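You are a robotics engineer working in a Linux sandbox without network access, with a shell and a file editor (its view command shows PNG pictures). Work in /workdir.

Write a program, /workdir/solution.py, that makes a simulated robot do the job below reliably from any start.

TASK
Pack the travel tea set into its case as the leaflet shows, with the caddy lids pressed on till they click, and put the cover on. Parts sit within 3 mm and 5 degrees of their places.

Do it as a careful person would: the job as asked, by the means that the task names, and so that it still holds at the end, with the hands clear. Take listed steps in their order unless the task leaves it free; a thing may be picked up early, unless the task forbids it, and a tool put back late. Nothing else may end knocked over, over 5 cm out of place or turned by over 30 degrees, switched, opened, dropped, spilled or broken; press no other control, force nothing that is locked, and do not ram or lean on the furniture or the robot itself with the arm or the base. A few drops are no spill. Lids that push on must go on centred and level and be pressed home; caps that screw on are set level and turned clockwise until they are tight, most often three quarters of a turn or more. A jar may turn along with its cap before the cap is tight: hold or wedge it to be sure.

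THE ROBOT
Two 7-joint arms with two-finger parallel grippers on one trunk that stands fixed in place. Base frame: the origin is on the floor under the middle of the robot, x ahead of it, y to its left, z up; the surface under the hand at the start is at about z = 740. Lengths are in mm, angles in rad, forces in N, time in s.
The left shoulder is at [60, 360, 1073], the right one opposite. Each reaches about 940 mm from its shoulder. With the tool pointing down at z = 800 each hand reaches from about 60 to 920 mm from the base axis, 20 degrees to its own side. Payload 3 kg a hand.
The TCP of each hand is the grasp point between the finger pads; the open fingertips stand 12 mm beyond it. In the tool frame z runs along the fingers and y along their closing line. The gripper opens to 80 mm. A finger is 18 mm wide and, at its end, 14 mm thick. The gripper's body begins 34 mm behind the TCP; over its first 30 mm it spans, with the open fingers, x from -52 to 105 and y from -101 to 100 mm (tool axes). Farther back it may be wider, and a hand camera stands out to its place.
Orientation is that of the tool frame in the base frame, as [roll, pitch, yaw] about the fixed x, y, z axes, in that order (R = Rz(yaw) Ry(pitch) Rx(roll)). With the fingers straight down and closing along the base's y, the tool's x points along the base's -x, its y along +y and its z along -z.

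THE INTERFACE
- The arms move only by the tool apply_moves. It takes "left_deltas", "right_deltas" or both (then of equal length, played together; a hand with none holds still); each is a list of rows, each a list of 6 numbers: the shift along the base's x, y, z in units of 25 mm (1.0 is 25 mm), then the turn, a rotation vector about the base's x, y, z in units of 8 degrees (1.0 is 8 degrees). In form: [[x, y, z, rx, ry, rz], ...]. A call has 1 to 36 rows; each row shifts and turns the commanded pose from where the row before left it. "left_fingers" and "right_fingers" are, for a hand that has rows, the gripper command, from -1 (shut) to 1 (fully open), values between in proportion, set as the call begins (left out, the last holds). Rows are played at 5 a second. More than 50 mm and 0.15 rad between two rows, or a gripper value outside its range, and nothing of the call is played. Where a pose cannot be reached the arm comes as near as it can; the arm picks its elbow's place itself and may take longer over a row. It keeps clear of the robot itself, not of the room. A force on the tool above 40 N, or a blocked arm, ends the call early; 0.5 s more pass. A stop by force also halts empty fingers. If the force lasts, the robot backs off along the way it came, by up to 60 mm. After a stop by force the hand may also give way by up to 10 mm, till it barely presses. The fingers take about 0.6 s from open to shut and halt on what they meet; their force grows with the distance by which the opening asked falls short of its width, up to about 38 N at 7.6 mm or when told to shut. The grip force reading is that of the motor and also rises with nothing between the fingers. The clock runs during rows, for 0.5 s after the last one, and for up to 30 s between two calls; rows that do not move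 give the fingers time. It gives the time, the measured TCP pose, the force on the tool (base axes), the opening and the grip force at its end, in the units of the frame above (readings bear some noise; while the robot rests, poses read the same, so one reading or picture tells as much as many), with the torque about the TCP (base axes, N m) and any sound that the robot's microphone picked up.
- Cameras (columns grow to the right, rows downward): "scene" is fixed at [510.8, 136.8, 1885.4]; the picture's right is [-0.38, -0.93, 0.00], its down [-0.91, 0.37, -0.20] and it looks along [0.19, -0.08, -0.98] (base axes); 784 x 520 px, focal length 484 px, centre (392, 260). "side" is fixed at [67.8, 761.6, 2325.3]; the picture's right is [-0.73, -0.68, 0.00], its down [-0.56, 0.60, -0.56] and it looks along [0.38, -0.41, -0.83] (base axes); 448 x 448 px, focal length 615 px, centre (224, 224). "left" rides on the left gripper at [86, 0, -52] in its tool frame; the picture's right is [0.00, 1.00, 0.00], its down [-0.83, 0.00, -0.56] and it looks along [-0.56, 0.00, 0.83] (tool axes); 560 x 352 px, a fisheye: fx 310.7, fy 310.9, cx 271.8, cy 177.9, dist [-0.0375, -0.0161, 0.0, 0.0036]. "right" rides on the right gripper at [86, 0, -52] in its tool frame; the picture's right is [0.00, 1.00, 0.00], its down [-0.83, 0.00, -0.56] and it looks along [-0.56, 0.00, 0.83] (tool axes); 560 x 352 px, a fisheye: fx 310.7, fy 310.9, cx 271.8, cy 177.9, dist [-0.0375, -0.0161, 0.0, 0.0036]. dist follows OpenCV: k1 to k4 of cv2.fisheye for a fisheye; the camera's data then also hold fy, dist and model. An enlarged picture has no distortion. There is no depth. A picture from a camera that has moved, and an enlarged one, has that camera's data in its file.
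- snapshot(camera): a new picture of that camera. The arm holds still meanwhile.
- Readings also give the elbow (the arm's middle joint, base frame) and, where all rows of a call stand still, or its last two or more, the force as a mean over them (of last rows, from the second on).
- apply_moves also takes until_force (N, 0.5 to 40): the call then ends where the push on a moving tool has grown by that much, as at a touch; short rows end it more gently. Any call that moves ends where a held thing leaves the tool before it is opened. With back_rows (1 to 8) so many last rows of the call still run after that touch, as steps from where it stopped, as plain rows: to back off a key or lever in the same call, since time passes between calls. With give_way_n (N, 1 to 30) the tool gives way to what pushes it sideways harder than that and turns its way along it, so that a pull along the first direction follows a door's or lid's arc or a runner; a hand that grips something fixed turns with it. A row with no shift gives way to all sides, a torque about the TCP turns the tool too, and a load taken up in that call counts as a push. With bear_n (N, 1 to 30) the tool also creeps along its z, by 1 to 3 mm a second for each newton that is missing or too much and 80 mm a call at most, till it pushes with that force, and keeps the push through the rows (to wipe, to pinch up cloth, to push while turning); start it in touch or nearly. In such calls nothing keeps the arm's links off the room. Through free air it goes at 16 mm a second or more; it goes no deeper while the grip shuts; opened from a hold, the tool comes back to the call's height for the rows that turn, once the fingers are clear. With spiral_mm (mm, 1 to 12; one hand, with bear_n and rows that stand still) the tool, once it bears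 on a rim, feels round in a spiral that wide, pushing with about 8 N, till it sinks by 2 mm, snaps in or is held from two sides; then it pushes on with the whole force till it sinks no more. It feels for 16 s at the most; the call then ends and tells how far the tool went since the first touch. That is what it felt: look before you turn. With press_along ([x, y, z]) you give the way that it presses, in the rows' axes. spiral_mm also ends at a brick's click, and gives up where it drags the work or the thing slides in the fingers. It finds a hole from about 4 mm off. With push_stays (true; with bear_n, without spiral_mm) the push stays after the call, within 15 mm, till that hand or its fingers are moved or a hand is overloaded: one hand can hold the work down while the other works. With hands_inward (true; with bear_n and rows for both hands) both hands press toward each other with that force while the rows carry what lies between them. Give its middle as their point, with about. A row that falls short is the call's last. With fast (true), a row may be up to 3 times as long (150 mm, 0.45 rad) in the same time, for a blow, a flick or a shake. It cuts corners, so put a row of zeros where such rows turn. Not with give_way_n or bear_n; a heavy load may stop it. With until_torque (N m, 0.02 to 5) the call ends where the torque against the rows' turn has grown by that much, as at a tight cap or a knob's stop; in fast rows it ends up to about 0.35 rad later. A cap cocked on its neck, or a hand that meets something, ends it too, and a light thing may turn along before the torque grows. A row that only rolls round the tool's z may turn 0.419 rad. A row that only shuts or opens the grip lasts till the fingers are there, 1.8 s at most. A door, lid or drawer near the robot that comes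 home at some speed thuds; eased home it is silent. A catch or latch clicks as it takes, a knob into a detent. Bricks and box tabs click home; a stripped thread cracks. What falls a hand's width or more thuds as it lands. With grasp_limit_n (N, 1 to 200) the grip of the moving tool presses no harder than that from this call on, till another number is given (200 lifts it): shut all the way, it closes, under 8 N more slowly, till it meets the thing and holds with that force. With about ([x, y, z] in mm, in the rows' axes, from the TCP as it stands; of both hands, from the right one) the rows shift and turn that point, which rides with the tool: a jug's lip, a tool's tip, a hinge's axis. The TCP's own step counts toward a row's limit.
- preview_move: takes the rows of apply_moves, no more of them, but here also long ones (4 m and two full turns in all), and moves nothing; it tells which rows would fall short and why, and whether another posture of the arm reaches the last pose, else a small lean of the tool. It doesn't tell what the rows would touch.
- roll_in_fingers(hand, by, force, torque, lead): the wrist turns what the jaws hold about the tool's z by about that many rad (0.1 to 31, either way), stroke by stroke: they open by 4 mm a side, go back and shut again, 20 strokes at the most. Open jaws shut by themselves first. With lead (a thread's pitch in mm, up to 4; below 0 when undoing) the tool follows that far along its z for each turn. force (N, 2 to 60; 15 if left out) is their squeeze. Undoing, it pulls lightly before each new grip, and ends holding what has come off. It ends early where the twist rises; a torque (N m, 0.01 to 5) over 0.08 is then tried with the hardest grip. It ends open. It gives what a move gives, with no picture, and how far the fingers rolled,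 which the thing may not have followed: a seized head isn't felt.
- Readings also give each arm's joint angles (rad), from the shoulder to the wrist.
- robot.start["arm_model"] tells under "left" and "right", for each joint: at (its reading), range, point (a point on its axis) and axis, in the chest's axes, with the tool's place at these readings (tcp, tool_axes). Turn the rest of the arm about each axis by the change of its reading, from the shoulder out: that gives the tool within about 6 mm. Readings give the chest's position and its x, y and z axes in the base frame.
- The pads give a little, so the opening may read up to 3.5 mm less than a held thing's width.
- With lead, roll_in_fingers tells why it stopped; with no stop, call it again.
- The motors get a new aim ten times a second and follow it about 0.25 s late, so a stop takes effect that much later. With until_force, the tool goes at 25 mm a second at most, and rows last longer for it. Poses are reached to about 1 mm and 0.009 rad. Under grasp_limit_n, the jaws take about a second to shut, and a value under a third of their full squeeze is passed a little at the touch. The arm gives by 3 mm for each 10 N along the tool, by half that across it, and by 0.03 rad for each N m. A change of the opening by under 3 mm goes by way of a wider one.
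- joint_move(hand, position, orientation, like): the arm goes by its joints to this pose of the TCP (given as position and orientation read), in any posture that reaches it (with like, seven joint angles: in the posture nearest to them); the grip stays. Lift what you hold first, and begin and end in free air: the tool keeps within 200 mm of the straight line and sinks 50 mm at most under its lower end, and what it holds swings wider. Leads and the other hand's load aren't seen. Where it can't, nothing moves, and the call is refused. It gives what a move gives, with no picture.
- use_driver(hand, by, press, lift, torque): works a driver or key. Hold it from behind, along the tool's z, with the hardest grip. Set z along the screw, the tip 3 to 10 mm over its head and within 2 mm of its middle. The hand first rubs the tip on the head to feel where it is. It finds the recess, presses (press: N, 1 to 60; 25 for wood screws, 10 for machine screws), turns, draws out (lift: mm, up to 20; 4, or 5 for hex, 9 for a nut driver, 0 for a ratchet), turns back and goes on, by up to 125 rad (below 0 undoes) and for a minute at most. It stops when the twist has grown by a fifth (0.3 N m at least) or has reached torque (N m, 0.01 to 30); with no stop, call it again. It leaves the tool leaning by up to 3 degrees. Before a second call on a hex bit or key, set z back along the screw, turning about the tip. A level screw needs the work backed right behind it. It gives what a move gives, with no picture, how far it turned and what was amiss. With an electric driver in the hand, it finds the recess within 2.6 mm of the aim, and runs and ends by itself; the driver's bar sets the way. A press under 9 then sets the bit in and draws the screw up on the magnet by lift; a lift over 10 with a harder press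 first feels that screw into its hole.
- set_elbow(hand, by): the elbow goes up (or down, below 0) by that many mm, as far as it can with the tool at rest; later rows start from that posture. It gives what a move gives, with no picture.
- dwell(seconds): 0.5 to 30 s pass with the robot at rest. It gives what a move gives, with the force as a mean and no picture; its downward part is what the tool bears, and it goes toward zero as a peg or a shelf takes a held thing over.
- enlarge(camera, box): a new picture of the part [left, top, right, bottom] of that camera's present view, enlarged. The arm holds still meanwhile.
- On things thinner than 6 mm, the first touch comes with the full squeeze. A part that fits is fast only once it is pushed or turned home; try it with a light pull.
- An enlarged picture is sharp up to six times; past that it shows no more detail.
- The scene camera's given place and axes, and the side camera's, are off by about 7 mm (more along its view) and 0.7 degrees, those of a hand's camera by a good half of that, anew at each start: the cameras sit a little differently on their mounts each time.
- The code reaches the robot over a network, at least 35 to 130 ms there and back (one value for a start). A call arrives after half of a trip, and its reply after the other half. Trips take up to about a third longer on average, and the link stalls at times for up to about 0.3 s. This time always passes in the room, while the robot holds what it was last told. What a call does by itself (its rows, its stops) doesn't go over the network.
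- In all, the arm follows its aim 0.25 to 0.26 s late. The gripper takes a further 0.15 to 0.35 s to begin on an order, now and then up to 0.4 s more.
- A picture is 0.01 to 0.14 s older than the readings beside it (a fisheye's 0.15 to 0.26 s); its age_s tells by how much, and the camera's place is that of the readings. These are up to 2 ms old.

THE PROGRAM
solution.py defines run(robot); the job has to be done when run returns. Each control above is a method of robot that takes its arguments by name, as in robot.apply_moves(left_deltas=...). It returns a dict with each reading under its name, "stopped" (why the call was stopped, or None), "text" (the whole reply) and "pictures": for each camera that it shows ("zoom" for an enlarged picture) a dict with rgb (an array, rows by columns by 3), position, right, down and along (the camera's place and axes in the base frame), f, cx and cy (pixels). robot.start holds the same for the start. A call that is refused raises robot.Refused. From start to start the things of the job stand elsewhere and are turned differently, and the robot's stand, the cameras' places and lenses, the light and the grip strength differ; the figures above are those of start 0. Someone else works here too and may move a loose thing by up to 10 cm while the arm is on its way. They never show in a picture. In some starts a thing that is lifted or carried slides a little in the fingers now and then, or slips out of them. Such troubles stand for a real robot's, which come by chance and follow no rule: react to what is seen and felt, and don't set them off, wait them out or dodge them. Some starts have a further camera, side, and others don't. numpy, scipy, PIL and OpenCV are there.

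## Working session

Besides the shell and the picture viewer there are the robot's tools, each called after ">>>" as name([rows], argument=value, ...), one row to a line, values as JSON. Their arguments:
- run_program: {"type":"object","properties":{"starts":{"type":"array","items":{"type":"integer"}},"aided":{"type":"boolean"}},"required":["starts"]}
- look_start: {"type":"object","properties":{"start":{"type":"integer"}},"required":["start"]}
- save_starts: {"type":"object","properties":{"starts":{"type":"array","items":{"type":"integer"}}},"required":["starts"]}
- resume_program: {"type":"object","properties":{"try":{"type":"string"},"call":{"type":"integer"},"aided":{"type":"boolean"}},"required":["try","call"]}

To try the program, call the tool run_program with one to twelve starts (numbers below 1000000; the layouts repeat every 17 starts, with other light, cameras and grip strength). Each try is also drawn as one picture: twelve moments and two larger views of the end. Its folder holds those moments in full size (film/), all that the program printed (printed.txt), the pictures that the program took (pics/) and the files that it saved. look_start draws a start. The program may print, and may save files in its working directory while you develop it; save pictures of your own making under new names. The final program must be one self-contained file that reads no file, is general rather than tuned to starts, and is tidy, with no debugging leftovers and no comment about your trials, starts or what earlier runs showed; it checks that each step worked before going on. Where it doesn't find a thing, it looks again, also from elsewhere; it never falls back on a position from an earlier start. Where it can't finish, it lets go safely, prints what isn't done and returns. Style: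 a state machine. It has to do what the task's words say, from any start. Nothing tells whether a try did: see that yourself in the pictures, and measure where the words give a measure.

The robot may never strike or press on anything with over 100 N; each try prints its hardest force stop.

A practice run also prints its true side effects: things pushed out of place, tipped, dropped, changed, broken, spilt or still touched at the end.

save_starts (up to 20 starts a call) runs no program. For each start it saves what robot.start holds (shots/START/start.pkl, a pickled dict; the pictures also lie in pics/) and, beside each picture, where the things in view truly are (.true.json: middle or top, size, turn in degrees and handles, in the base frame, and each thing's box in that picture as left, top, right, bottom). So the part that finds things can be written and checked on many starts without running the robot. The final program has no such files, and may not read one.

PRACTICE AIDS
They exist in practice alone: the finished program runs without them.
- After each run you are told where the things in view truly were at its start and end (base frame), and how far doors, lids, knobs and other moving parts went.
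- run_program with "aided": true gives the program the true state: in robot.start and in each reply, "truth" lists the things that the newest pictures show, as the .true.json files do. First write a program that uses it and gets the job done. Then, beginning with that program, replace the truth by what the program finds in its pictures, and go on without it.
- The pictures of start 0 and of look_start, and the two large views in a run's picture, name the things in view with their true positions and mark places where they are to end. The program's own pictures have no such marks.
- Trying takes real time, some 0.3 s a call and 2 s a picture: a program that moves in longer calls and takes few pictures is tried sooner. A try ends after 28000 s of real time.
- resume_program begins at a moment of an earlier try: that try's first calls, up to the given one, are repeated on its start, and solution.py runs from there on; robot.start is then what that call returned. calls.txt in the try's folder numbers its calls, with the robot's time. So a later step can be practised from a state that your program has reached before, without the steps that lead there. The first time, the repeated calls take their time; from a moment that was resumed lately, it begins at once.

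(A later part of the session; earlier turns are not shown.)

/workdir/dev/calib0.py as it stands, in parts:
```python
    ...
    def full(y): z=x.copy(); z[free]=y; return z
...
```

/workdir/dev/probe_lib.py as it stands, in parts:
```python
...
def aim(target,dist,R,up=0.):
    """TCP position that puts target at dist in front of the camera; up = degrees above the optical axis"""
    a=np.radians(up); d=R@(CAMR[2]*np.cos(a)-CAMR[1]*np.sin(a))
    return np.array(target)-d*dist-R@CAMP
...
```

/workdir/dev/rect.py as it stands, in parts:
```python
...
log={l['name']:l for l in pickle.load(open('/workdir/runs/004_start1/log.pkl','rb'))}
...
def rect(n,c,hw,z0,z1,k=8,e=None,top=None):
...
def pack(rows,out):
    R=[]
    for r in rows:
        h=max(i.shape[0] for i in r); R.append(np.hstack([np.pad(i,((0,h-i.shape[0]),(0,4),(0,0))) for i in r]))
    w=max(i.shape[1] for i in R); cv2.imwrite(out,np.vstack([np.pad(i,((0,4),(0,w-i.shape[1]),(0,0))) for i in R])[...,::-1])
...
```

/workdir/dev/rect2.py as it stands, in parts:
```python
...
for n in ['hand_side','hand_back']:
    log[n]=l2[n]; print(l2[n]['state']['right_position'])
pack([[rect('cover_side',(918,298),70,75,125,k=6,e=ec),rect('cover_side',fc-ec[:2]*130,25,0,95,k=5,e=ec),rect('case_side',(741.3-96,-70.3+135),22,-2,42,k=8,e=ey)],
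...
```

View /workdir/tmp/a.png

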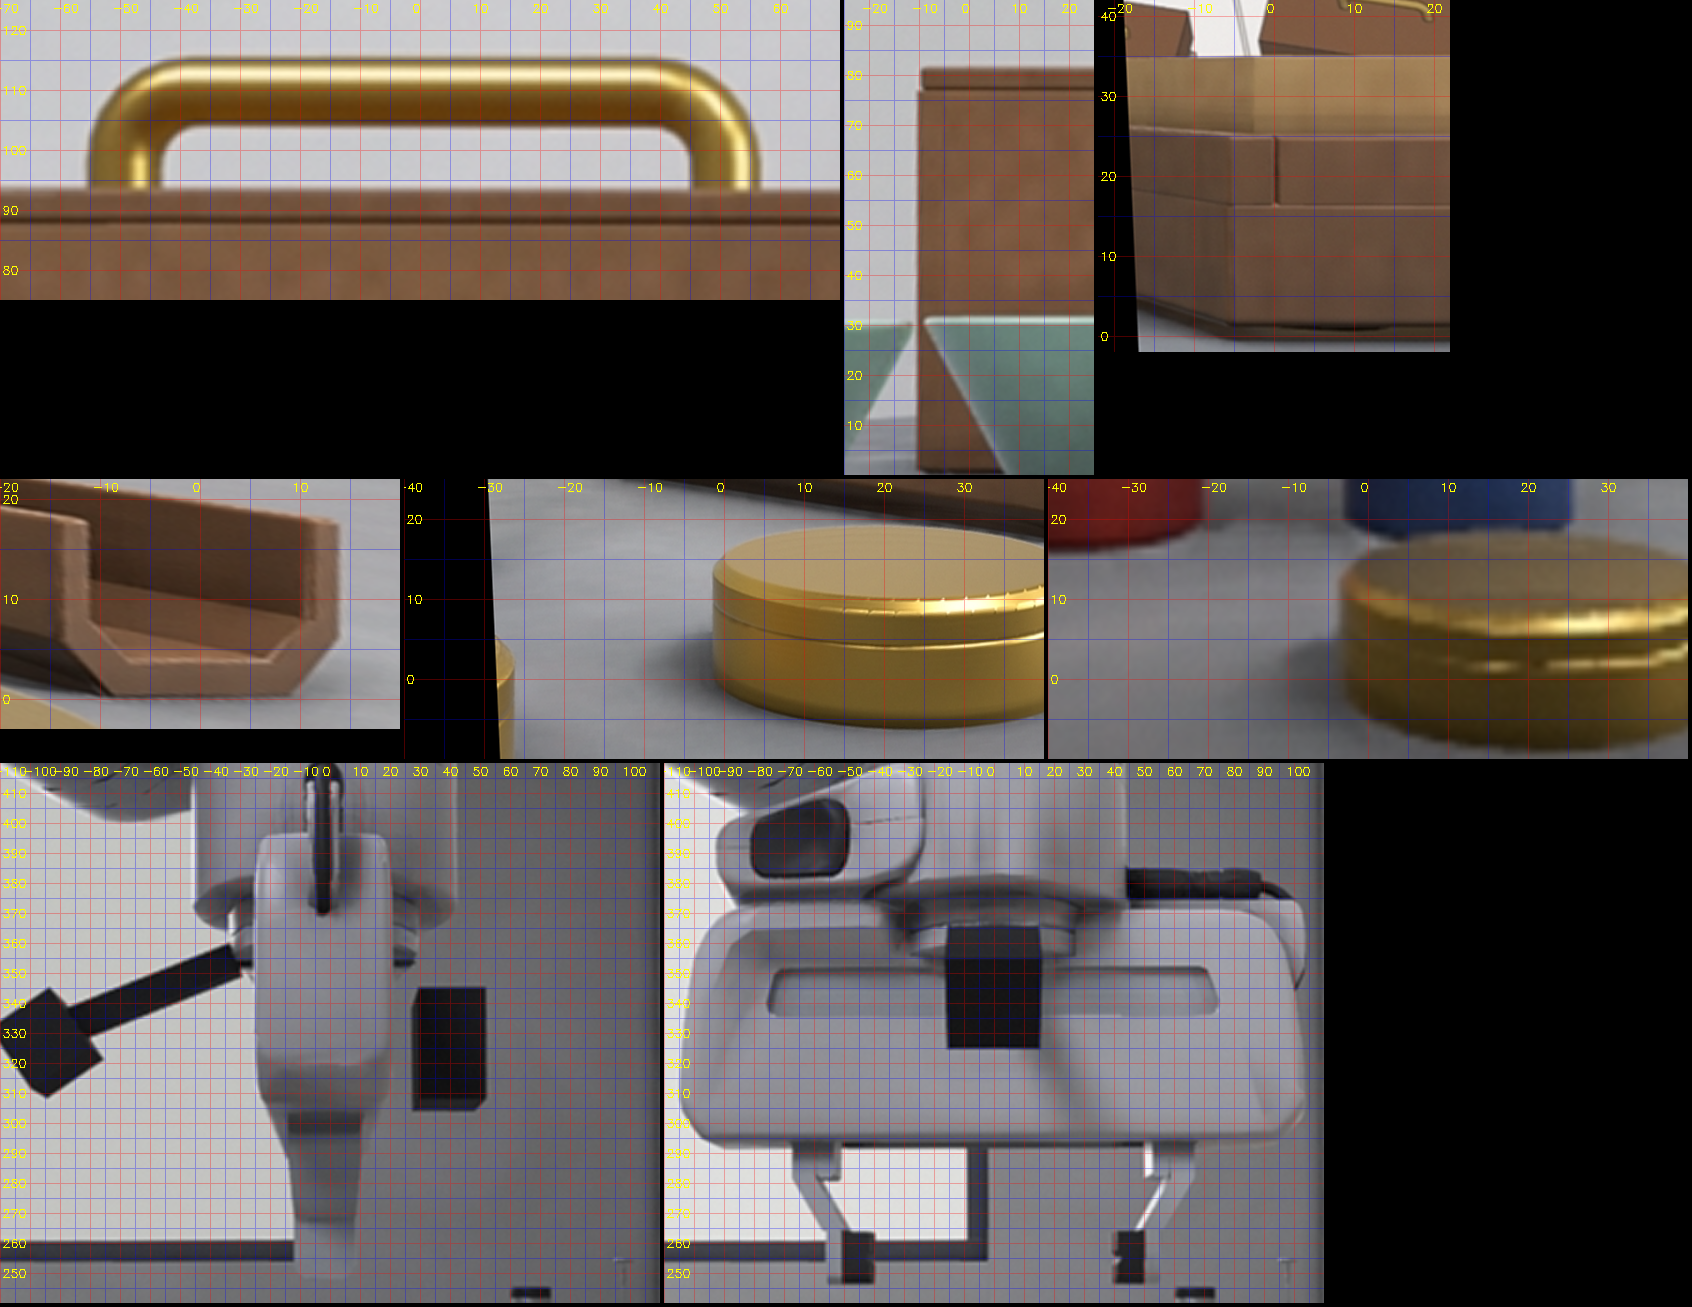

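```bash
mkdir -p /workdir/src; cd /workdir; cat > src/a_shapes.py <<'E'
"""Packs the travel tea set into its case in the leaflet's order and puts the cover on.

Lengths are in mm and angles in rad. A pose is a 4 x 4 matrix in the base frame.
Every thing has a 3-D model that is fitted to the edges in the pictures.
"""
from dataclasses import dataclass, field
from enum import Enum, auto
from functools import cached_property

import cv2
import numpy as np
from scipy.optimize import least_squares
from scipy.spatial.transform import Rotation

DEG = np.pi / 180
UP = np.array([0.0, 0.0, 1.0])


# ---------------------------------------------------------------- poses

def rot(vector):
    return Rotation.from_rotvec(vector).as_matrix()


def rotvec(matrix):
    return Rotation.from_matrix(matrix).as_rotvec()


def make_pose(position=(0, 0, 0), matrix=np.eye(3)):
    pose = np.eye(4)
    pose[:3, :3], pose[:3, 3] = matrix, position
    return pose


def upright(x, y, z, yaw=0.0):
    return make_pose((x, y, z), rot(UP * yaw))


def shifted(pose, shift):
    return make_pose(pose[:3, 3] + shift, pose[:3, :3])


def nudged(pose, step):
    """The pose shifted by step[:3] and turned about its own origin by step[3:] (base axes)."""
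    return make_pose(pose[:3, 3] + step[:3], rot(step[3:]) @ pose[:3, :3])


def inverse(pose):
    return np.linalg.inv(pose)


def carry(pose, points):
    return points @ pose[:3, :3].T + pose[:3, 3]


def norm(vectors):
    return np.linalg.norm(vectors, axis=-1)


def unit(vectors):
    return vectors / (norm(vectors)[..., None] + 1e-12)


def wrap(angle, period=2 * np.pi):
    return (angle + period / 2) % period - period / 2


def yaw_of(pose):
    return np.arctan2(pose[1, 0] - pose[0, 1], pose[0, 0] + pose[1, 1])


def lean_of(pose):
    return np.arccos(np.clip(pose[2, 2], -1, 1))


def heading(angle):
    return np.stack([np.cos(angle), np.sin(angle), np.zeros_like(angle)], -1)


def along(corners, spacing):
    """Evenly spread points on a polyline, with their tangents."""
    corners = np.asarray(corners, float)
    points, tangents = [], []
    for a, b in zip(corners[:-1], corners[1:]):
        count = max(1, round(norm(b - a) / spacing))
        points.append(a + (np.arange(count)[:, None] + 0.5) / count * (b - a))
        tangents.append(np.tile(unit(b - a), (count, 1)))
    return np.vstack(points), np.vstack(tangents)


def joined(pairs):
    return tuple(np.vstack(column) for column in zip(*pairs))


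def circle(x, y, z, radius, spacing):
    angle = np.linspace(0, 2 * np.pi, max(12, round(2 * np.pi * radius / spacing)), endpoint=False)
    return radius * heading(angle) + (x, y, z), heading(angle + np.pi / 2)


def rectangle(x0, x1, y0, y1, z, spacing):
    return along([(x0, y0, z), (x1, y0, z), (x1, y1, z), (x0, y1, z), (x0, y0, z)], spacing)


# ---------------------------------------------------------------- solids
# A solid gives its signed distance, points on its skin, and the edges seen from an eye point.

class Section:
    """A polygon with a table of its signed distances."""
    CELL, MARGIN = 0.25, 6.0

    def __init__(self, corners):
        self.corners = np.array(corners, float)
        self.low = self.corners.min(0) - self.MARGIN
        self.high = self.corners.max(0) + self.MARGIN
        columns, rows = np.rint((self.high - self.low) / self.CELL).astype(int) + 1
        mask = np.zeros((rows, columns), np.uint8)
        cv2.fillPoly(mask, [np.rint((self.corners - self.low) / self.CELL).astype(np.int32)], 1)
        outside, inside = (cv2.distanceTransform(m, cv2.DIST_L2, 5) for m in (1 - mask, mask))
        self.table = (outside - np.maximum(inside - 1, 0)) * self.CELL

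    def distance(self, a, b):
        ca, cb = np.clip(a, self.low[0], self.high[0]), np.clip(b, self.low[1], self.high[1])
        rows = np.rint((cb - self.low[1]) / self.CELL).astype(int)
        columns = np.rint((ca - self.low[0]) / self.CELL).astype(int)
        return self.table[rows, columns] + np.maximum(abs(a - ca), abs(b - cb))


class Lathe:
    """A profile of (radius, height) turned about z; it starts and ends on the axis, from below."""

    def __init__(self, profile, creases):
        self.profile, self.creases = np.array(profile, float), creases
        self.section = Section(np.vstack([self.profile, self.profile[::-1] * (-1, 1)]))
        self.normals = unit(np.diff(self.profile, axis=0))[:, ::-1] * (1, -1)

    def distance(self, points):
        return self.section.distance(np.hypot(points[..., 0], points[..., 1]), points[..., 2])

    def skin(self, spacing):
        rings = np.vstack([along(self.profile, spacing)[0], self.profile[1:-1]])
        return np.vstack([circle(0, 0, z, r, spacing)[0] for r, z in rings])

    def edges(self, eye):
        found = []
        for i, (r, z) in enumerate(self.profile[1:-1], 1):
            points, tangents = circle(0, 0, z, r, 2.5)
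            sight = eye - points
            outward = (sight[:, :2] * points[:, :2]).sum(1) / r
            below, above = (nr * outward + nz * sight[:, 2] > 0 for nr, nz in self.normals[i - 1:i + 1])
            keep = (below != above) | (below & (i in self.creases))
            found.append((points[keep], tangents[keep]))
        for (r0, z0), (r1, z1), (nr, nz) in zip(self.profile, self.profile[1:], self.normals):
            cosine = (nr * r0 + nz * (z0 - eye[2])) / (nr * np.hypot(eye[0], eye[1]) + 1e-9)
            if abs(cosine) < 1 and abs(z1 - z0) > 2.5:
                for angle in np.arctan2(eye[1], eye[0]) + np.arccos(cosine) * np.array([-1, 1]):
                    found.append(along([r0 * heading(angle) + UP * z0, r1 * heading(angle) + UP * z1], 2.5))
        return joined(found)


class Tube:
    """A round bar along knots of (x, z, radius) in the plane y = 0."""

    def __init__(self, knots, outlined=True):
        self.knots, self.outlined = np.array([(x, 0, z, r) for x, z, r in knots], float), outlined

    def distance(self, points):
        nearest = np.inf
        for a, b in zip(self.knots, self.knots[1:]):
            run = b[:3] - a[:3]
            share = np.clip((points - a[:3]) @ run / (run @ run), 0, 1)
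            gap = norm(points - a[:3] - share[..., None] * run) - a[3] - share * (b[3] - a[3])
            nearest = np.minimum(nearest, gap)
        return nearest

    def skin(self, spacing):
        spine, tangents = along(self.knots, spacing)
        across = np.cross(unit(tangents[:, :3]), (0, 1, 0))
        angles = np.arange(0, 2 * np.pi, min(spacing / self.knots[:, 3].max(), 1.0))
        return np.vstack([spine[:, :3] + spine[:, 3:] * (np.cos(a) * across + (0, np.sin(a), 0)) for a in angles])

    def edges(self, eye):
        spine, tangents = along(self.knots, 2.0)
        middle, radius, tangents = spine[:, :3], spine[:, 3:], unit(tangents[:, :3])
        side = np.cross(tangents, unit(eye - middle))
        keep = (norm(side) > 0.4) & self.outlined
        return joined([((middle + sign * radius * unit(side))[keep], tangents[keep]) for sign in (-1, 1)])


class Bar:
    """A section of (y, z) drawn out along x."""

    def __init__(self, corners, half_length, creases):
        self.section, self.half = Section(corners), half_length
        self.ring = np.array(corners + corners[:1], float)
        lines = [along([(-half_length, *corners[i]), (half_length, *corners[i])], 5.0) for i in creases]
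        ends = [along(np.c_[np.full(len(self.ring), x), self.ring], 2.0) for x in (-half_length, half_length)]
        self.lines = joined(lines + ends)

    def distance(self, points):
        return np.maximum(self.section.distance(points[..., 1], points[..., 2]), abs(points[..., 0]) - self.half)

    def skin(self, spacing):
        ring = np.vstack([along(self.ring, spacing)[0], self.ring])
        places = np.linspace(-self.half, self.half, round(2 * self.half / spacing) + 1)
        return np.vstack([np.c_[np.full(len(ring), x), ring] for x in places])

    def edges(self, eye):
        return self.lines


class Block:
    """A box between two corners, with the edges that are to be looked for."""

    def __init__(self, low, high, lines=(np.empty((0, 3)), np.empty((0, 3)))):
        self.low, self.high, self.lines = np.minimum(low, high), np.maximum(low, high), lines

    def distance(self, points):
        return np.maximum(self.low - points, points - self.high).max(-1)

    def skin(self, spacing):
        ticks = [np.linspace(a, b, int(np.ceil((b - a) / spacing)) + 1) for a, b in zip(self.low, self.high)]
        faces = [[t[[0, -1]] if i == k else t for i, t in enumerate(ticks)] for k in range(3)]
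        return np.vstack([np.stack(np.meshgrid(*face), -1).reshape(-1, 3) for face in faces])

    def edges(self, eye):
        return self.lines


# ---------------------------------------------------------------- the tea set

CASE_TOP, CASE_RIM, POCKET_FLOOR, SLOT_FLOOR = 36.0, 26.0, 16.0, 27.0
POCKETS = {"cup 1": (-98, -56, 22), "cup 2": (-32, -56, 22), "cup 3": (34, -56, 22),
           "blue": (103, -50, 23), "red": (103, 50, 23), "pitcher": (34, 50, 28), "teapot": (-66, 50, 33)}
SCOOP_SLOT, TEAPOT_SLOT = (-86, 26, -20, 10), (-126, -6, 41, 59)


def depth_in_pockets(points):
    """How far points of the case's frame lie inside the outline of a pocket (below 0: outside all)."""
    x, y = points[..., 0], points[..., 1]
    depths = [r - np.hypot(x - px, y - py) for px, py, r in POCKETS.values()]
    depths += [np.minimum.reduce([x - x0, x1 - x, y - y0, y1 - y]) for x0, x1, y0, y1 in (SCOOP_SLOT, TEAPOT_SLOT)]
    return np.max(depths, 0)


class Insert(Block):
    """The case's cork insert with its pockets."""

    def __init__(self):
        outlines = [circle(x, y, CASE_TOP, r, 5.0) for x, y, r in POCKETS.values()]
        outlines += [rectangle(*box, CASE_TOP, 5.0) for box in (SCOOP_SLOT, TEAPOT_SLOT, (-135, 135, -90, 90))]
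        points, tangents = joined(outlines)
        keep = depth_in_pockets(points) < 0.1
        super().__init__((-135, -90, POCKET_FLOOR), (135, 90, CASE_TOP), (points[keep], tangents[keep]))

    def distance(self, points):
        return np.maximum(super().distance(points), depth_in_pockets(points))

    def skin(self, spacing):
        points = super().skin(spacing)
        return points[depth_in_pockets(points) < 0]


@dataclass(eq=False)
class Kind:
    """A sort of thing. Its frame stands in the middle of its foot, z up."""
    name: str
    colour: str
    solids: list
    period: float = 0.0     # the turn about z after which it looks the same; 0 for a round thing
    rims: tuple = ()        # (radius, height) of the circles that it shows from above
    width: float = 0.0      # between the pads
    tips: tuple = ()        # heights for the fingertips, the best first
    band: tuple = ()        # heights between which the pads can hold it
    across: bool = False    # the pads must close along its y
    squeeze: float = 20.0

    def distance(self, points):
        return np.min([solid.distance(points) for solid in self.solids], 0)

    def edges(self, eye):
        return joined([solid.edges(eye) for solid in self.solids])

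    @cached_property
    def fine_skin(self):
        return np.vstack([solid.skin(1.3) for solid in self.solids])

    @cached_property
    def skin(self):
        spacing = 4.0 if self.radius < 100 else 12.0
        return np.vstack([solid.skin(spacing) for solid in self.solids])

    @cached_property
    def radius(self):
        return norm(self.fine_skin[:, :2]).max()

    @cached_property
    def height(self):
        return self.fine_skin[:, 2].max()


def caddy(colour):
    body = Lathe([(0, 0), (21, 0), (22, 1), (22, 50), (20, 50), (20, 57.5), (18.5, 59), (0, 59)], (3, 4))
    return Kind(colour + " caddy", colour, [body], rims=((20, 57.5),), width=44, tips=(30, 38), band=(2, 50))


CASE = Kind("case", "cork", [Insert(), Block((-141, -96, 0), (141, 96, POCKET_FLOOR))]
            + [Block((x, -96, 0), (x * 141 / 135, 96, CASE_RIM)) for x in (-135, 135)]
            + [Block((-141, y, 0), (141, y * 96 / 90, CASE_RIM)) for y in (-90, 90)], 2 * np.pi)
COVER = Kind("cover", "wood", [
    Block((-141, -96, 0), (141, 96, 82), joined(
        [rectangle(-141, 141, -96, 96, z, 7.0) for z in (0, 82)]
        + [along([(x, y, 0), (x, y, 82)], 7.0) for x in (-141, 141) for y in (-96, 96)])),
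    Tube([(-50, 82, 6), (-50, 98, 6), (-46.5, 106.5, 6), (-38, 110, 6),
          (38, 110, 6), (46.5, 106.5, 6), (50, 98, 6), (50, 82, 6)])],
    np.pi, width=12, tips=(101,), band=(104, 116), across=True, squeeze=200.0)
SCOOP = Kind("scoop", "wood", [
    Bar([(-9.5, 0), (9.5, 0), (14, 6.5), (14, 18), (11, 18), (11, 8), (8, 4), (-8, 4), (-11, 8), (-11, 18),
         (-14, 18), (-14, 6.5)], 55, (2, 3, 4, 9, 10, 11))],
    np.pi, width=28, tips=(10.5, 12), band=(6.5, 18), across=True)
CUP = Kind("cup", "green", [
    Lathe([(0, 0), (13.5, 0), (26.5, 31.5), (24.3, 31.5), (12.3, 3), (0, 3)], (2, 3, 4))],
    rims=((26.5, 31.5),), width=53, tips=(22.5, 25), band=(28, 31.5))
BLUE_CADDY, RED_CADDY = caddy("blue"), caddy("red")
CADDY_LID = Kind("caddy lid", "gold", [
    Lathe([(0, 9.5), (20.3, 9.5), (20.3, 0), (22, 0), (22, 12.5), (20.5, 14), (0, 14)], (5,))],
    rims=((22, 12.5),), width=44, tips=(2.5, 4), band=(0, 12.5), squeeze=30.0)
PITCHER = Kind("pitcher", "green", [
    Lathe([(0, 0), (24, 0), (27, 3), (27, 57.5), (24.5, 57.5), (24.5, 4), (0, 4)], (3, 4, 5)),
    Tube([(25, 40, 2), (29.5, 54.5, 3.5)], outlined=False)],
    2 * np.pi, rims=((27, 57.5), (24.5, 57.5)), width=54, tips=(30, 38), band=(3, 55))
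TEAPOT = Kind("teapot", "green", [
    Lathe([(0, 0), (22, 0), (32, 13), (32, 33), (24, 50), (21.7, 50), (29.5, 33), (29.5, 14), (21, 3), (0, 3)],
          (4, 5)),
    Tube([(-30, 37.5, 3.4), (-44, 39, 3.4), (-51, 37, 3.4), (-54.5, 31, 3.4), (-54, 23, 3.4), (-49, 16.5, 3.4),
          (-32, 15, 3.4)]),
    Tube([(32, 22, 6), (41, 25, 5.5), (46.5, 30, 5), (52.5, 44.5, 3.5)])],
    2 * np.pi, rims=((21.7, 50),), width=64, tips=(22.5, 25), band=(13, 33), squeeze=30.0)
STRAINER = Kind("strainer", "steel", [
    Lathe([(0, 0), (14.5, 0), (23, 13), (23, 18), (28.8, 18), (28.8, 27.5), (21, 27.5), (21, 14), (13.5, 2), (0, 2)],
          (4, 5, 6))],
    rims=((28.8, 27.5), (21, 27.5)), width=57.6, tips=(16, 19.5), band=(18, 27.5))
INFUSER = Kind("infuser", "steel", [
    Lathe([(0, 0), (17.5, 0), (20, 3), (20, 33), (24.2, 33), (24.2, 43), (18, 43), (18, 2), (0, 2)], (4, 5, 6))],
    rims=((24.2, 43), (18, 43)), width=48.4, tips=(34.5, 36), band=(33, 43))
TEAPOT_LID = Kind("teapot lid", "green", [
    Lathe([(0, 0), (15, 0), (16.5, 2), (16.5, 5.5), (24.5, 5.5), (24.5, 8.3), (6, 14.5), (7.3, 16.5), (7.3, 24.5),
           (6, 26), (0, 26)], (5,))],
    rims=((24.5, 7),), width=14.6, tips=(16.5, 18), band=(16.5, 25))


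@dataclass(eq=False)
class Thing:
    kind: Kind
    pose: np.ndarray
    match: float = 0.0      # the share of its edges that the last fit found

    @property
    def position(self):
        return self.pose[:3, 3]

    @property
    def middle(self):
        return carry(self.pose, UP * self.kind.height / 2)

    def distance(self, points):
        return self.kind.distance(carry(inverse(self.pose), points))

    def skin(self):
        return carry(self.pose, self.kind.skin)


def fingers(opening):
    """Both fingers in the tool frame, each as a pad and two steps of its shank."""
    half = opening / 2
    steps = ((9, 0, 14.5, 12, -6), (10, 0, 21, -6, -14), (11, 0, 26.5, -14, -34))
    return [Block((-x, side * (half + inner), z0), (x, side * (half + outer), z1))
            for side in (-1, 1) for x, inner, outer, z0, z1 in steps]


HAND_BODY = [Block((-19, -103, -34), (19, 103, -60)), Block((-26, -103, -60), (26, 103, -105)),
             Block((-52, -17, -43), (-27, 17, -86)), Block((26, -16, -70), (76, 16, -100)),
             Block((74, -16, -46), (109, 16, -85)), Block((-48, -48, -105), (48, 48, -200))]
E
cat > src/b_vision.py <<'E'


# ---------------------------------------------------------------- pictures

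def sample(image, pixels):
    """Bilinear values of an image at an array of pixels."""
    flat = pixels.reshape(-1, 2).astype(np.float32)
    grid = np.pad(flat, ((0, -len(flat) % 1000 or 1000), (0, 0))).reshape(-1, 1000, 2)
    values = cv2.remap(image, grid, None, cv2.INTER_LINEAR, borderMode=cv2.BORDER_REPLICATE)
    return values.reshape(-1, *image.shape[2:])[:len(flat)].reshape(*pixels.shape[:-1], *image.shape[2:])


class Lens:
    """A camera's place and projection, with the correction (shift, turn) of its mount."""

    def __init__(self, data, mount):
        self.data = data
        u, _, vt = np.linalg.svd(np.array([data["right"], data["down"], data["along"]]))
        self.given_axes = u @ vt
        self.centre = np.array([data["cx"], data["cy"]]) - 0.5
        self.size = np.array(data["rgb"].shape[1::-1])
        self.remount(mount)

    def remount(self, mount):
        self.axes = rot(mount[3:]) @ self.given_axes
        self.eye = self.data["position"] + mount[:3] @ self.given_axes

    def project(self, points):
        local = (points - self.eye) @ self.axes.T
        if self.data.get("model") != "fisheye":
            return self.centre + self.data["f"] * local[..., :2] / np.maximum(local[..., 2:], 1.0)
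        angle = np.arctan2(norm(local[..., :2]), local[..., 2])
        bent = angle * (1 + sum(k * angle ** (2 * i + 2) for i, k in enumerate(self.data["dist"])))
        return self.centre + unit(local[..., :2]) * bent[..., None] * (self.data["f"], self.data["fy"])

    def pixels_per_mm(self, point):
        return self.data["f"] / max((point - self.eye) @ self.axes[2], 20.0)

    def covers(self, pixels, border=3):
        return ((pixels > border) & (pixels < self.size - 1 - border)).all(-1)


class View(Lens):
    """An undistorted picture. blockers are things of the robot that hide parts of it."""
    FAINT = 7.0     # an edge of this many grey levels counts half

    def __init__(self, data, mount, blockers=()):
        super().__init__(data, mount)
        self.blockers, self.image, self.levels = list(blockers), data["rgb"].astype(np.float32), {}

    @cached_property
    def smooth(self):
        return cv2.GaussianBlur(self.image, (0, 0), 0.7)

    def edge_field(self, blur):
        blur = max(0.8, round(blur * 2) / 2)
        if blur not in self.levels:
            self.levels[blur] = edge_field(self.image, blur)
        return self.levels[blur]

    def on_plane(self, pixels, z):
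        rays = np.concatenate([(pixels - self.centre) / self.data["f"], np.ones_like(pixels[..., :1])], -1) @ self.axes
        return self.eye + rays * ((z - self.eye[2]) / np.minimum(rays[..., 2:], -1e-3))

    def visible(self, points, owner, others):
        """Which points of the owner lie in the picture with nothing in front of them."""
        seen = self.covers(self.project(points))
        sight = unit(self.eye - points)
        for thing in [owner, *others, *self.blockers]:
            size = np.hypot(thing.kind.radius, thing.kind.height / 2) + 2
            ahead = ((thing.middle - points) * sight).sum(1)
            near = seen & (ahead > -size) & (norm(thing.middle - points - ahead[:, None] * sight) < size)
            if near.any():
                steps = np.maximum(ahead[near, None] + np.linspace(-size, size, 48), 1.0)
                steps = np.minimum(steps, norm(self.eye - points[near])[:, None])
                depth = thing.distance(points[near, None] + steps[..., None] * sight[near, None]).min(1)
                seen[near] = depth > (-0.3 if thing is owner else 0.7)
        return seen

    def outline(self, thing, others):
        """The thing's visible edges: points in its own frame, their pixels and their normals."""
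        points, tangents = thing.kind.edges(carry(inverse(thing.pose), self.eye))
        keep = self.visible(carry(thing.pose, points), thing, others)
        points, tangents = points[keep], tangents[keep]
        pixels = self.project(carry(thing.pose, points))
        run = unit(self.project(carry(thing.pose, points + 0.2 * tangents)) - pixels)
        return points, pixels, run[:, ::-1] * (-1, 1)

    def nearest_edges(self, pixels, normals, reach):
        """For each pixel, the way along its normal to the best edge within reach, and that edge's contrast."""
        ticks = np.arange(-round(2 * reach) - 3, round(2 * reach) + 4) / 2
        colours = sample(self.smooth, pixels[:, None] + ticks[:, None] * normals[:, None])
        contrast = norm(colours[:, 4:] - colours[:, :-4])
        before, here, after, ticks = contrast[:, :-2], contrast[:, 1:-1], contrast[:, 2:], ticks[3:-3]
        merit = np.sqrt(here) * ((here >= before) & (here > after)) / (1 + (ticks / reach) ** 2)
        best = np.arange(len(pixels)), merit.argmax(1)
        bend = np.minimum(before[best] - 2 * here[best] + after[best], -1e-6)
        way = ticks[best[1]] + np.clip(0.25 * (before[best] - after[best]) / bend, -0.25, 0.25)
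        return way, here[best] * (merit[best] > 0)


def edge_field(image, blur):
    """Per pixel, the doubled direction of the colour gradient; its length nears 1 on a clear edge."""
    smooth = cv2.GaussianBlur(image, (0, 0), blur)
    gx, gy = (cv2.Sobel(smooth, cv2.CV_32F, i, 1 - i, scale=blur / 3.2) for i in (1, 0))
    xx, yy, xy = ((a * b).sum(2) for a, b in ((gx, gx), (gy, gy), (gx, gy)))
    return np.dstack([xx - yy, 2 * xy]) / (xx + yy + 3 * (2 * View.FAINT) ** 2)[..., None]


def doubled(normals):
    return np.stack([normals[..., 0] ** 2 - normals[..., 1] ** 2, 2 * normals[..., 0] * normals[..., 1]], -1)


# ---------------------------------------------------------------- fitting models to pictures

def slide(thing, view, others, reach, cell, axes=np.eye(3)[:2]):
    """Shifts the thing over a grid along two axes to where its edges agree best. Returns the agreement."""
    points, pixels, normals = view.outline(thing, others)
    if len(points) < 12:
        return 0.0
    world = carry(thing.pose, points)
    ticks = np.arange(-reach, reach + cell / 2, cell)
    shifts = np.stack(np.meshgrid(ticks, ticks), -1).reshape(-1, 2)
    slopes = np.stack([view.project(world + axis) - pixels for axis in axes])
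    edges = view.edge_field(0.6 * cell * view.pixels_per_mm(thing.middle))
    agreement = (sample(edges, pixels + np.tensordot(shifts, slopes, 1)) * doubled(normals)).sum(2).mean(1)
    thing.pose = shifted(thing.pose, shifts[agreement.argmax()] @ axes)
    return agreement.max()


def swivel(thing, view, others, turns, reach, cell):
    """Like slide, trying each of the turns about the vertical as well."""
    trials = [Thing(thing.kind, nudged(thing.pose, np.r_[0, 0, 0, UP * turn])) for turn in turns]
    agreements = [slide(trial, view, others, reach, cell) for trial in trials]
    thing.pose = trials[int(np.argmax(agreements))].pose
    return max(agreements)


STANDING = np.array([20, 20, 0.001, 1e-5, 1e-5, 0.3])
FREE = np.array([20, 20, 20, 0.3, 0.3, 0.3])


def fit(thing, views, others, slack=STANDING, reaches=(2.0, 1.2, 0.7, 0.5)):
    """Refines the thing's pose on the edges of the views and sets its match.

    slack is how far it may shift along and turn about the base axes for the price of one misfit edge.
    """
    pivot = make_pose(UP * thing.kind.height / 2)
    start, step = thing.pose @ pivot, np.zeros(6)
    probes = np.diag([0.1, 0.1, 0.1, 0.002, 0.002, 0.002])

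    def placed(change):
        return nudged(start, change) @ inverse(pivot)

    for reach in reaches:
        rows, misses, weights = [], [], []
        for view in views:
            scale = view.pixels_per_mm(thing.middle)
            points, pixels, normals = view.outline(thing, others)
            way, contrast = view.nearest_edges(pixels, normals, max(reach * scale, 1.5))
            slopes = [((view.project(carry(placed(step + p), points)) - pixels) * normals).sum(1) / p.sum()
                      for p in probes]
            spread = max(0.25 * reach * scale, 0.45)
            rows.append(np.stack(slopes, 1) / spread)
            misses.append(way / spread)
            weights.append(contrast ** 2 / (contrast ** 2 + View.FAINT ** 2))
        rows, misses, weights = np.vstack(rows), np.concatenate(misses), np.concatenate(weights)
        if len(misses) < 12:
            thing.match = 0.0
            return 0.0
        stiffness = np.diag(1 / np.asarray(slack, float) ** 2)
        if not thing.kind.period:
            stiffness[3:, 3:] += 1e8 * np.outer(thing.pose[:3, 2], thing.pose[:3, 2])
        change = np.zeros(6)
        for _ in range(6):
            trust = weights / (1 + (misses - rows @ change) ** 2)
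            change = np.linalg.solve(rows.T * trust @ rows + stiffness, rows.T * trust @ misses - stiffness @ step)
        step += change
        thing.pose = placed(step)
    thing.match = float(np.mean(weights * (abs(misses - rows @ change) < 2)))
    return thing.match


def calibrate(views, case, others, mount, case_slack):
    """Finds the correction of one camera's mount, and refines the case's pose, from its views of the case.

    Returns the correction and the misfit that is left, in pixels.
    """
    marks = []
    for view in views:
        seen = Thing(CASE, case.pose)
        swivel(seen, view, others, np.arange(-3, 3.1, 1.5) * DEG, 36, 3.0)
        if fit(seen, [view], others, FREE, (5, 3, 2, 1.2, 0.8, 0.8)) < 0.6:
            return mount, np.inf
        points, pixels, normals = view.outline(seen, others)
        way, contrast = view.nearest_edges(pixels, normals, 1.5)
        good = (contrast > 2 * View.FAINT) & (abs(way) < 1)
        marks.append((view, points[good], (pixels + way[:, None] * normals)[good], normals[good]))
    slack = np.r_[5, 5, 5, np.full(3, 0.5 * DEG), case_slack]

    def misses(x):
        pose, found = nudged(case.pose, x[6:] * slack[6:]), []
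        for view, points, pixels, normals in marks:
            view.remount(x[:6] * slack[:6])
            found.append(((view.project(carry(pose, points)) - pixels) * normals).sum(1))
        return np.concatenate([*found, x * 0.7])

    best = least_squares(misses, np.zeros(12))
    left = misses(best.x)[:-12]
    case.pose = nudged(case.pose, best.x[6:] * slack[6:])
    return best.x[:6] * slack[:6], float(np.sqrt(np.mean(left ** 2)))
E
cat > src/d_robot.py <<'E'


# ---------------------------------------------------------------- the robot

TOOL_DOWN = np.diag([-1.0, 1.0, -1.0])
CAMERA_PLACE = np.array([86.0, 0.0, -52.0])     # in the tool frame
CAMERA_AXIS = np.array([-0.5624, 0.0, 0.8269])
FULL_OPENING = 80.0


class Trouble(Exception):
    """Something did not go as planned; the job takes stock and tries again."""


def tool_axes(yaw, tilt=0.0, toward=0.0):
    """Fingers down and turned by yaw, then tilted so that they point toward a heading."""
    return rot(heading(toward - np.pi / 2) * tilt) @ rot(UP * yaw) @ TOOL_DOWN


class Arm:
    """One arm: its readings, the pose that it was last told, and its reach."""
    UPPER_ARM, FOREARM, FOREARM_BEND, WRIST_OFFSET, HAND_LENGTH = 326.6, 392.8, 0.2116, 88.0, 207.0

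    def __init__(self, rig, name):
        self.rig, self.name, self.side = rig, name, 1 if name == "left" else -1
        start = rig.robot.start
        self.shoulder = np.add(start["chest position"], start["arm_model"][name]["point"][0])
        self.aim, self.opening = self.pose, FULL_OPENING

    def reading(self, what):
        return self.rig.readings[f"{self.name}_{what}"]

    @property
    def pose(self):
        return make_pose(self.reading("position"), Rotation.from_euler("xyz", self.reading("orientation")).as_matrix())

    @property
    def width(self):
        return self.reading("width")

    def bearing(self, position):
        return np.arctan2(position[..., 1] - self.shoulder[1], position[..., 0] - self.shoulder[0])

    def posture(self, poses):
        """For tool poses, with the elbow up: the reach to spare, the wrist's bend and the hand's turn.

        The turn is 0 with the camera toward the shoulder and grows the way that the joint turns farthest.
        """
        along_tool = poses[..., :3, 2]
        flange = poses[..., :3, 3] - self.HAND_LENGTH * along_tool
        forearm = unit((flange - self.shoulder) * (1, 1, 0))
        for _ in range(4):
            outward = unit(forearm - along_tool * (forearm * along_tool).sum(-1, keepdims=True))
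            line = flange - self.WRIST_OFFSET * outward - self.shoulder
            span = norm(line)
            cosine = (span ** 2 + self.FOREARM ** 2 - self.UPPER_ARM ** 2) / (2 * span * self.FOREARM)
            slope = np.arcsin(line[..., 2] / span) - np.arccos(np.clip(cosine, -1, 1)) - self.FOREARM_BEND
            forearm = unit(line * (1, 1, 0)) * np.cos(slope)[..., None] + UP * np.sin(slope)[..., None]
        bend = np.arccos((forearm * along_tool).sum(-1))
        turn = np.arctan2(-self.side * (outward * poses[..., :3, 1]).sum(-1), -(outward * poses[..., :3, 0]).sum(-1))
        return self.UPPER_ARM + self.FOREARM - span, bend, wrap(turn - np.pi / 4) + np.pi / 4

    def reaches(self, poses, spare=3.0):
        left, bend, turn = self.posture(poses)
        return (left > spare) & (left < 400) & (bend > 0.4) & (turn > -95 * DEG) & (turn < 192 * DEG)

    def _split(self, pose):
        """A pose as (x, y, z, tilt about x, tilt about y, yaw), the yaw within the hand's range."""
        axis = np.cross(-UP, pose[:3, 2])
        tilt = unit(axis) * np.arctan2(norm(axis), -pose[2, 2])
        yaw = yaw_of(rot(-tilt) @ pose[:3, :3] @ TOOL_DOWN)
        middle = self.bearing(pose[:3, 3]) - self.side * np.pi / 4
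        return np.r_[pose[:3, 3], tilt[:2], wrap(yaw - middle) + middle]

    def between(self, first, last, shares):
        a, b = self._split(first), self._split(last)
        return [make_pose(x[:3], rot([x[3], x[4], 0]) @ tool_axes(x[5])) for x in a + np.outer(shares, b - a)]

    def route(self, stops, stride=46.0, ease=False):
        """Poses, one a row, from the present aim through the stops."""
        poses, here = [], self.aim
        for stop in stops:
            change = self._split(stop) - self._split(here)
            rows = max(norm(change[:3]) / stride, norm(change[3:]) / 0.14, 1e-6)
            count = int(np.ceil(rows * (1.3 if ease else 1.0)))
            shares = np.arange(1, count + 1) / count
            if ease:
                shares -= 0.28 * np.sin(2 * np.pi * shares) / (2 * np.pi)
            poses += self.between(here, stop, shares)
            here = stop
        return poses

    def rows(self, poses):
        """The rows for these poses; the aim moves on to the last one."""
        rows = []
        for pose in poses:
            turn = rotvec(pose[:3, :3] @ self.aim[:3, :3].T)
            rows.append(np.r_[(pose[:3, 3] - self.aim[:3, 3]) / 25, turn / (8 * DEG)].round(5).tolist())
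            self.aim = pose
        return rows

    def play(self, poses, opening=None, **options):
        """Plays poses, one a row. Returns why the arm stopped early, or None."""
        if opening is not None:
            self.opening = float(np.clip(opening, 0, FULL_OPENING))
            options[f"{self.name}_fingers"] = 2 * self.opening / FULL_OPENING - 1
        for first in range(0, len(poses), 36):
            rows = {f"{self.name}_deltas": self.rows(poses[first:first + 36])}
            stopped = self.rig.call("apply_moves", **rows, **options)["stopped"]
            if stopped or norm(self.pose[:3, 3] - self.aim[:3, 3]) > 6:
                self.aim = self.pose
                return stopped or "fell short"
        return None

    def move(self, *stops, opening=None, rest=1, stride=46.0, ease=False):
        """Goes through the stops in free air."""
        stopped = self.play(self.route(stops, stride, ease) + [stops[-1]] * rest, opening)
        if stopped:
            raise Trouble(f"the {self.name} arm stopped on its way: {stopped}")

    def viewpoint(self, target, distance, axes):
        return make_pose(target - axes @ (CAMERA_PLACE + distance * CAMERA_AXIS), axes)

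    def home(self):
        return make_pose(self.shoulder + (350, self.side * 70, -40), tool_axes(0.0))


class Rig:
    """The robot's arms and cameras."""

    def __init__(self, robot):
        self.robot, self.readings, self.heard = robot, dict(robot.start), ""
        self.arms = [Arm(self, "left"), Arm(self, "right")]
        self.mounts = {camera: np.zeros(6) for camera in ("scene", "left", "right")}

    def call(self, control, **arguments):
        reply = getattr(self.robot, control)(**arguments)
        self.readings.update(reply)
        return reply

    def lens(self, camera):
        """The camera's whole view, from where it is now."""
        data = self.robot.start["pictures"][camera]
        for arm in self.arms:
            if arm.name == camera:
                start = self.robot.start
                axes = Rotation.from_euler("xyz", start[f"{camera}_orientation"]).as_matrix()
                moved = arm.pose @ inverse(make_pose(start[f"{camera}_position"], axes))
                data = dict(data, position=carry(moved, data["position"]),
                            **{key: moved[:3, :3] @ data[key] for key in ("right", "down", "along")})
        return Lens(data, self.mounts[camera])

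    def _enlarge(self, camera, low, high):
        return self.call("enlarge", camera=camera, box=np.r_[low, high].round(1).tolist())["pictures"]["zoom"]

    def look(self, camera, points):
        """An enlarged picture of the part of the camera's view that holds the points."""
        lens = self.lens(camera)
        pixels = np.clip(lens.project(points), 0, lens.size)
        low, high = pixels.min(0) - 4, pixels.max(0) + 4
        half = np.maximum(high - low, 60) / 2
        middle = np.clip((low + high) / 2, np.minimum(half, lens.size / 2), np.maximum(lens.size - half, lens.size / 2))
        data = self._enlarge(camera, np.maximum(middle - half, 0), np.minimum(middle + half, lens.size))
        blockers = [Thing(Kind("finger", "black", [block]), arm.pose)
                    for arm in self.arms if arm.name == camera for block in fingers(arm.width)]
        return View(data, self.mounts[camera], blockers)

    def panorama(self, corners, mm_per_pixel=0.8):
        """The scene camera's view of a flat region, put together from enlarged pictures."""
        lens = self.lens("scene")
        zoom = max(1.0, 1 / (mm_per_pixel * lens.pixels_per_mm(corners.mean(0))))
        outline = lens.project(corners).astype(np.float32)
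        low, high = np.maximum(outline.min(0), 0), np.minimum(outline.max(0), lens.size)
        tile = lens.size / zoom
        counts = np.ceil((high - low) / (tile - 2)).astype(int)
        whole = dict(lens.data, f=lens.data["f"] * zoom, cx=(lens.data["cx"] - low[0]) * zoom,
                     cy=(lens.data["cy"] - low[1]) * zoom)
        whole["rgb"] = np.zeros((*np.ceil((high - low) * zoom).astype(int)[::-1], 3), np.uint8)
        for index in np.ndindex(*counts):
            corner = np.minimum(low + (tile - 2) * index, lens.size - tile)
            square = (corner + tile * np.array([(0, 0), (1, 0), (1, 1), (0, 1)])).astype(np.float32)
            if cv2.intersectConvexConvex(square, cv2.convexHull(outline))[0] > 0:
                data = self._enlarge("scene", corner, corner + tile)
                scale = whole["f"] / data["f"]
                warp = np.array([[scale, 0, whole["cx"] - 0.5 - scale * (data["cx"] - 0.5)],
                                 [0, scale, whole["cy"] - 0.5 - scale * (data["cy"] - 0.5)]])
                cv2.warpAffine(data["rgb"], warp, whole["rgb"].shape[1::-1], whole["rgb"], cv2.INTER_LINEAR,
                               cv2.BORDER_TRANSPARENT)
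        return View(whole, self.mounts["scene"])
E
cat > dev/chk_posture.py <<'E'
import pickle
exec(open('/workdir/src/a_shapes.py').read()+open('/workdir/src/b_vision.py').read()+open('/workdir/src/d_robot.py').read())
class R: start=pickle.load(open('/workdir/shots/1/start.pkl','rb'))
rig=Rig(R); np.set_printoptions(precision=2,suppress=True,linewidth=150)
for l in pickle.load(open('/workdir/runs/004_start1/log.pkl','rb')):
    if l['name'].startswith('case_') and l['name'].endswith('_f'):
        rig.readings.update(l['state']); a=rig.arms[l['pic']['camera']=='right']; print(l['name'],np.array(a.posture(a.pose)),a.reading('joint angles'), a._split(a.pose)[3:], rig.lens(a.name).eye-l['pic']['position'])
E
python3 dev/chk_posture.py
python3 - <<'E'
import sys; sys.path.insert(0,'/workdir/dev')
from rect import *
a=np.radians(-81); e=np.array([np.cos(a),np.sin(a),0]); a=np.radians(-64); e2=np.array([np.cos(a),np.sin(a),0])
pack([[rect('top_tea_pitcher',(821,-372),38,-32,32,k=8,e=e,top=57.5),rect('top_small_teapot',(919,-213),64,-36,36,k=7,e=e2,top=36)]],'/workdir/tmp/a.png')
E
```

```text
case_r0_f [117.96   1.08   0.44] [0.244, 0.436, 0.237, 1.632, -0.112, 1.087, 0.513] [-0. -0.  0.] [-0.1 -0.1  0.3]
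case_r1_f [0.28 1.83 0.39] [0.311, 1.073, 0.216, 0.49, -0.079, 1.84, 0.429] [-0.    0.28 -0.  ] [-0.28  0.25  0.47]
case_r2_f [115.91   1.08  -0.42] [0.101, 0.456, 0.309, 1.62, -0.154, 1.093, -0.333] [-0.    0.    0.79] [-0.35 -0.02  0.46]
case_r3_f [75.65  1.17 -1.26] [0.009, 0.609, 0.4, 1.393, -0.239, 1.19, -1.136] [0.   0.01 1.57] [-0.03  0.2   0.23]
case_r4_f [93.    0.95 -1.98] [-0.051, 0.586, 0.503, 1.487, -0.398, 0.995, -1.805] [ 0.   -0.17  2.36] [-0.42  0.09  0.51]
case_r5_f [204.67   0.37  -2.06] [-0.005, 0.314, 0.471, 2.004, -0.927, 0.457, -1.969] [ 0.   -0.59  3.14] [-0.27 -0.21  0.1 ]
case_r6_f [178.86   0.27  -1.61] [0.099, 0.506, 0.33, 1.943, -1.215, 0.368, -1.71] [ 0.   -0.59  3.14] [-0.37  0.09  0.5 ]
case_r7_f [238.39   0.36  -0.8 ] [0.042, 0.271, 0.321, 2.138, -0.613, 0.396, -0.705] [-0.   -0.43  1.57] [-0.73 -0.05  0.23]
case_r8_f [222.19   0.62   0.67] [0.279, 0.222, 0.232, 2.086, -0.307, 0.63, 0.728] [-0.   -0.26  0.  ] [-0.25  0.02  0.24]
case_r9_f [73.91  1.18  1.29] [0.346, 0.592, 0.206, 1.382, -0.124, 1.185, 1.351] [-0.    0.   -0.79] [ 0.04 -0.02  0.47]
case_l0_f [48.28  1.24  0.62] [0.504, 0.7, 0.171, 1.206, -0.115, 1.246, 0.674] [-0.  0. -0.] [-0.3 -0.3 -0.1]
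case_l1_f [1.54 1.62 0.57] [0.515, 1.028, 0.173, 0.599, -0.077, 1.618, 0.611] [-0.    0.12 -0.  ] [-0.45  0.05 -0.21]
case_l2_f [23.55  1.33 -1.08] [0.291, 0.846, 0.344, 0.979, -0.264, 1.347, -0.983] [-0.   -0.01 -1.57] [0.11 0.5  0.12]
case_l3_f [131.46   0.57  -1.97] [0.318, 0.513, 0.387, 1.679, -0.918, 0.667, -1.861] [-0.   -0.6  -3.13] [1.18 0.27 0.17]
case_l4_f [167.99   0.52  -0.62] [0.361, 0.44, 0.236, 1.855, -0.623, 0.567, -0.531] [-0.   -0.43 -1.57] [0.35 0.78 0.05]
```

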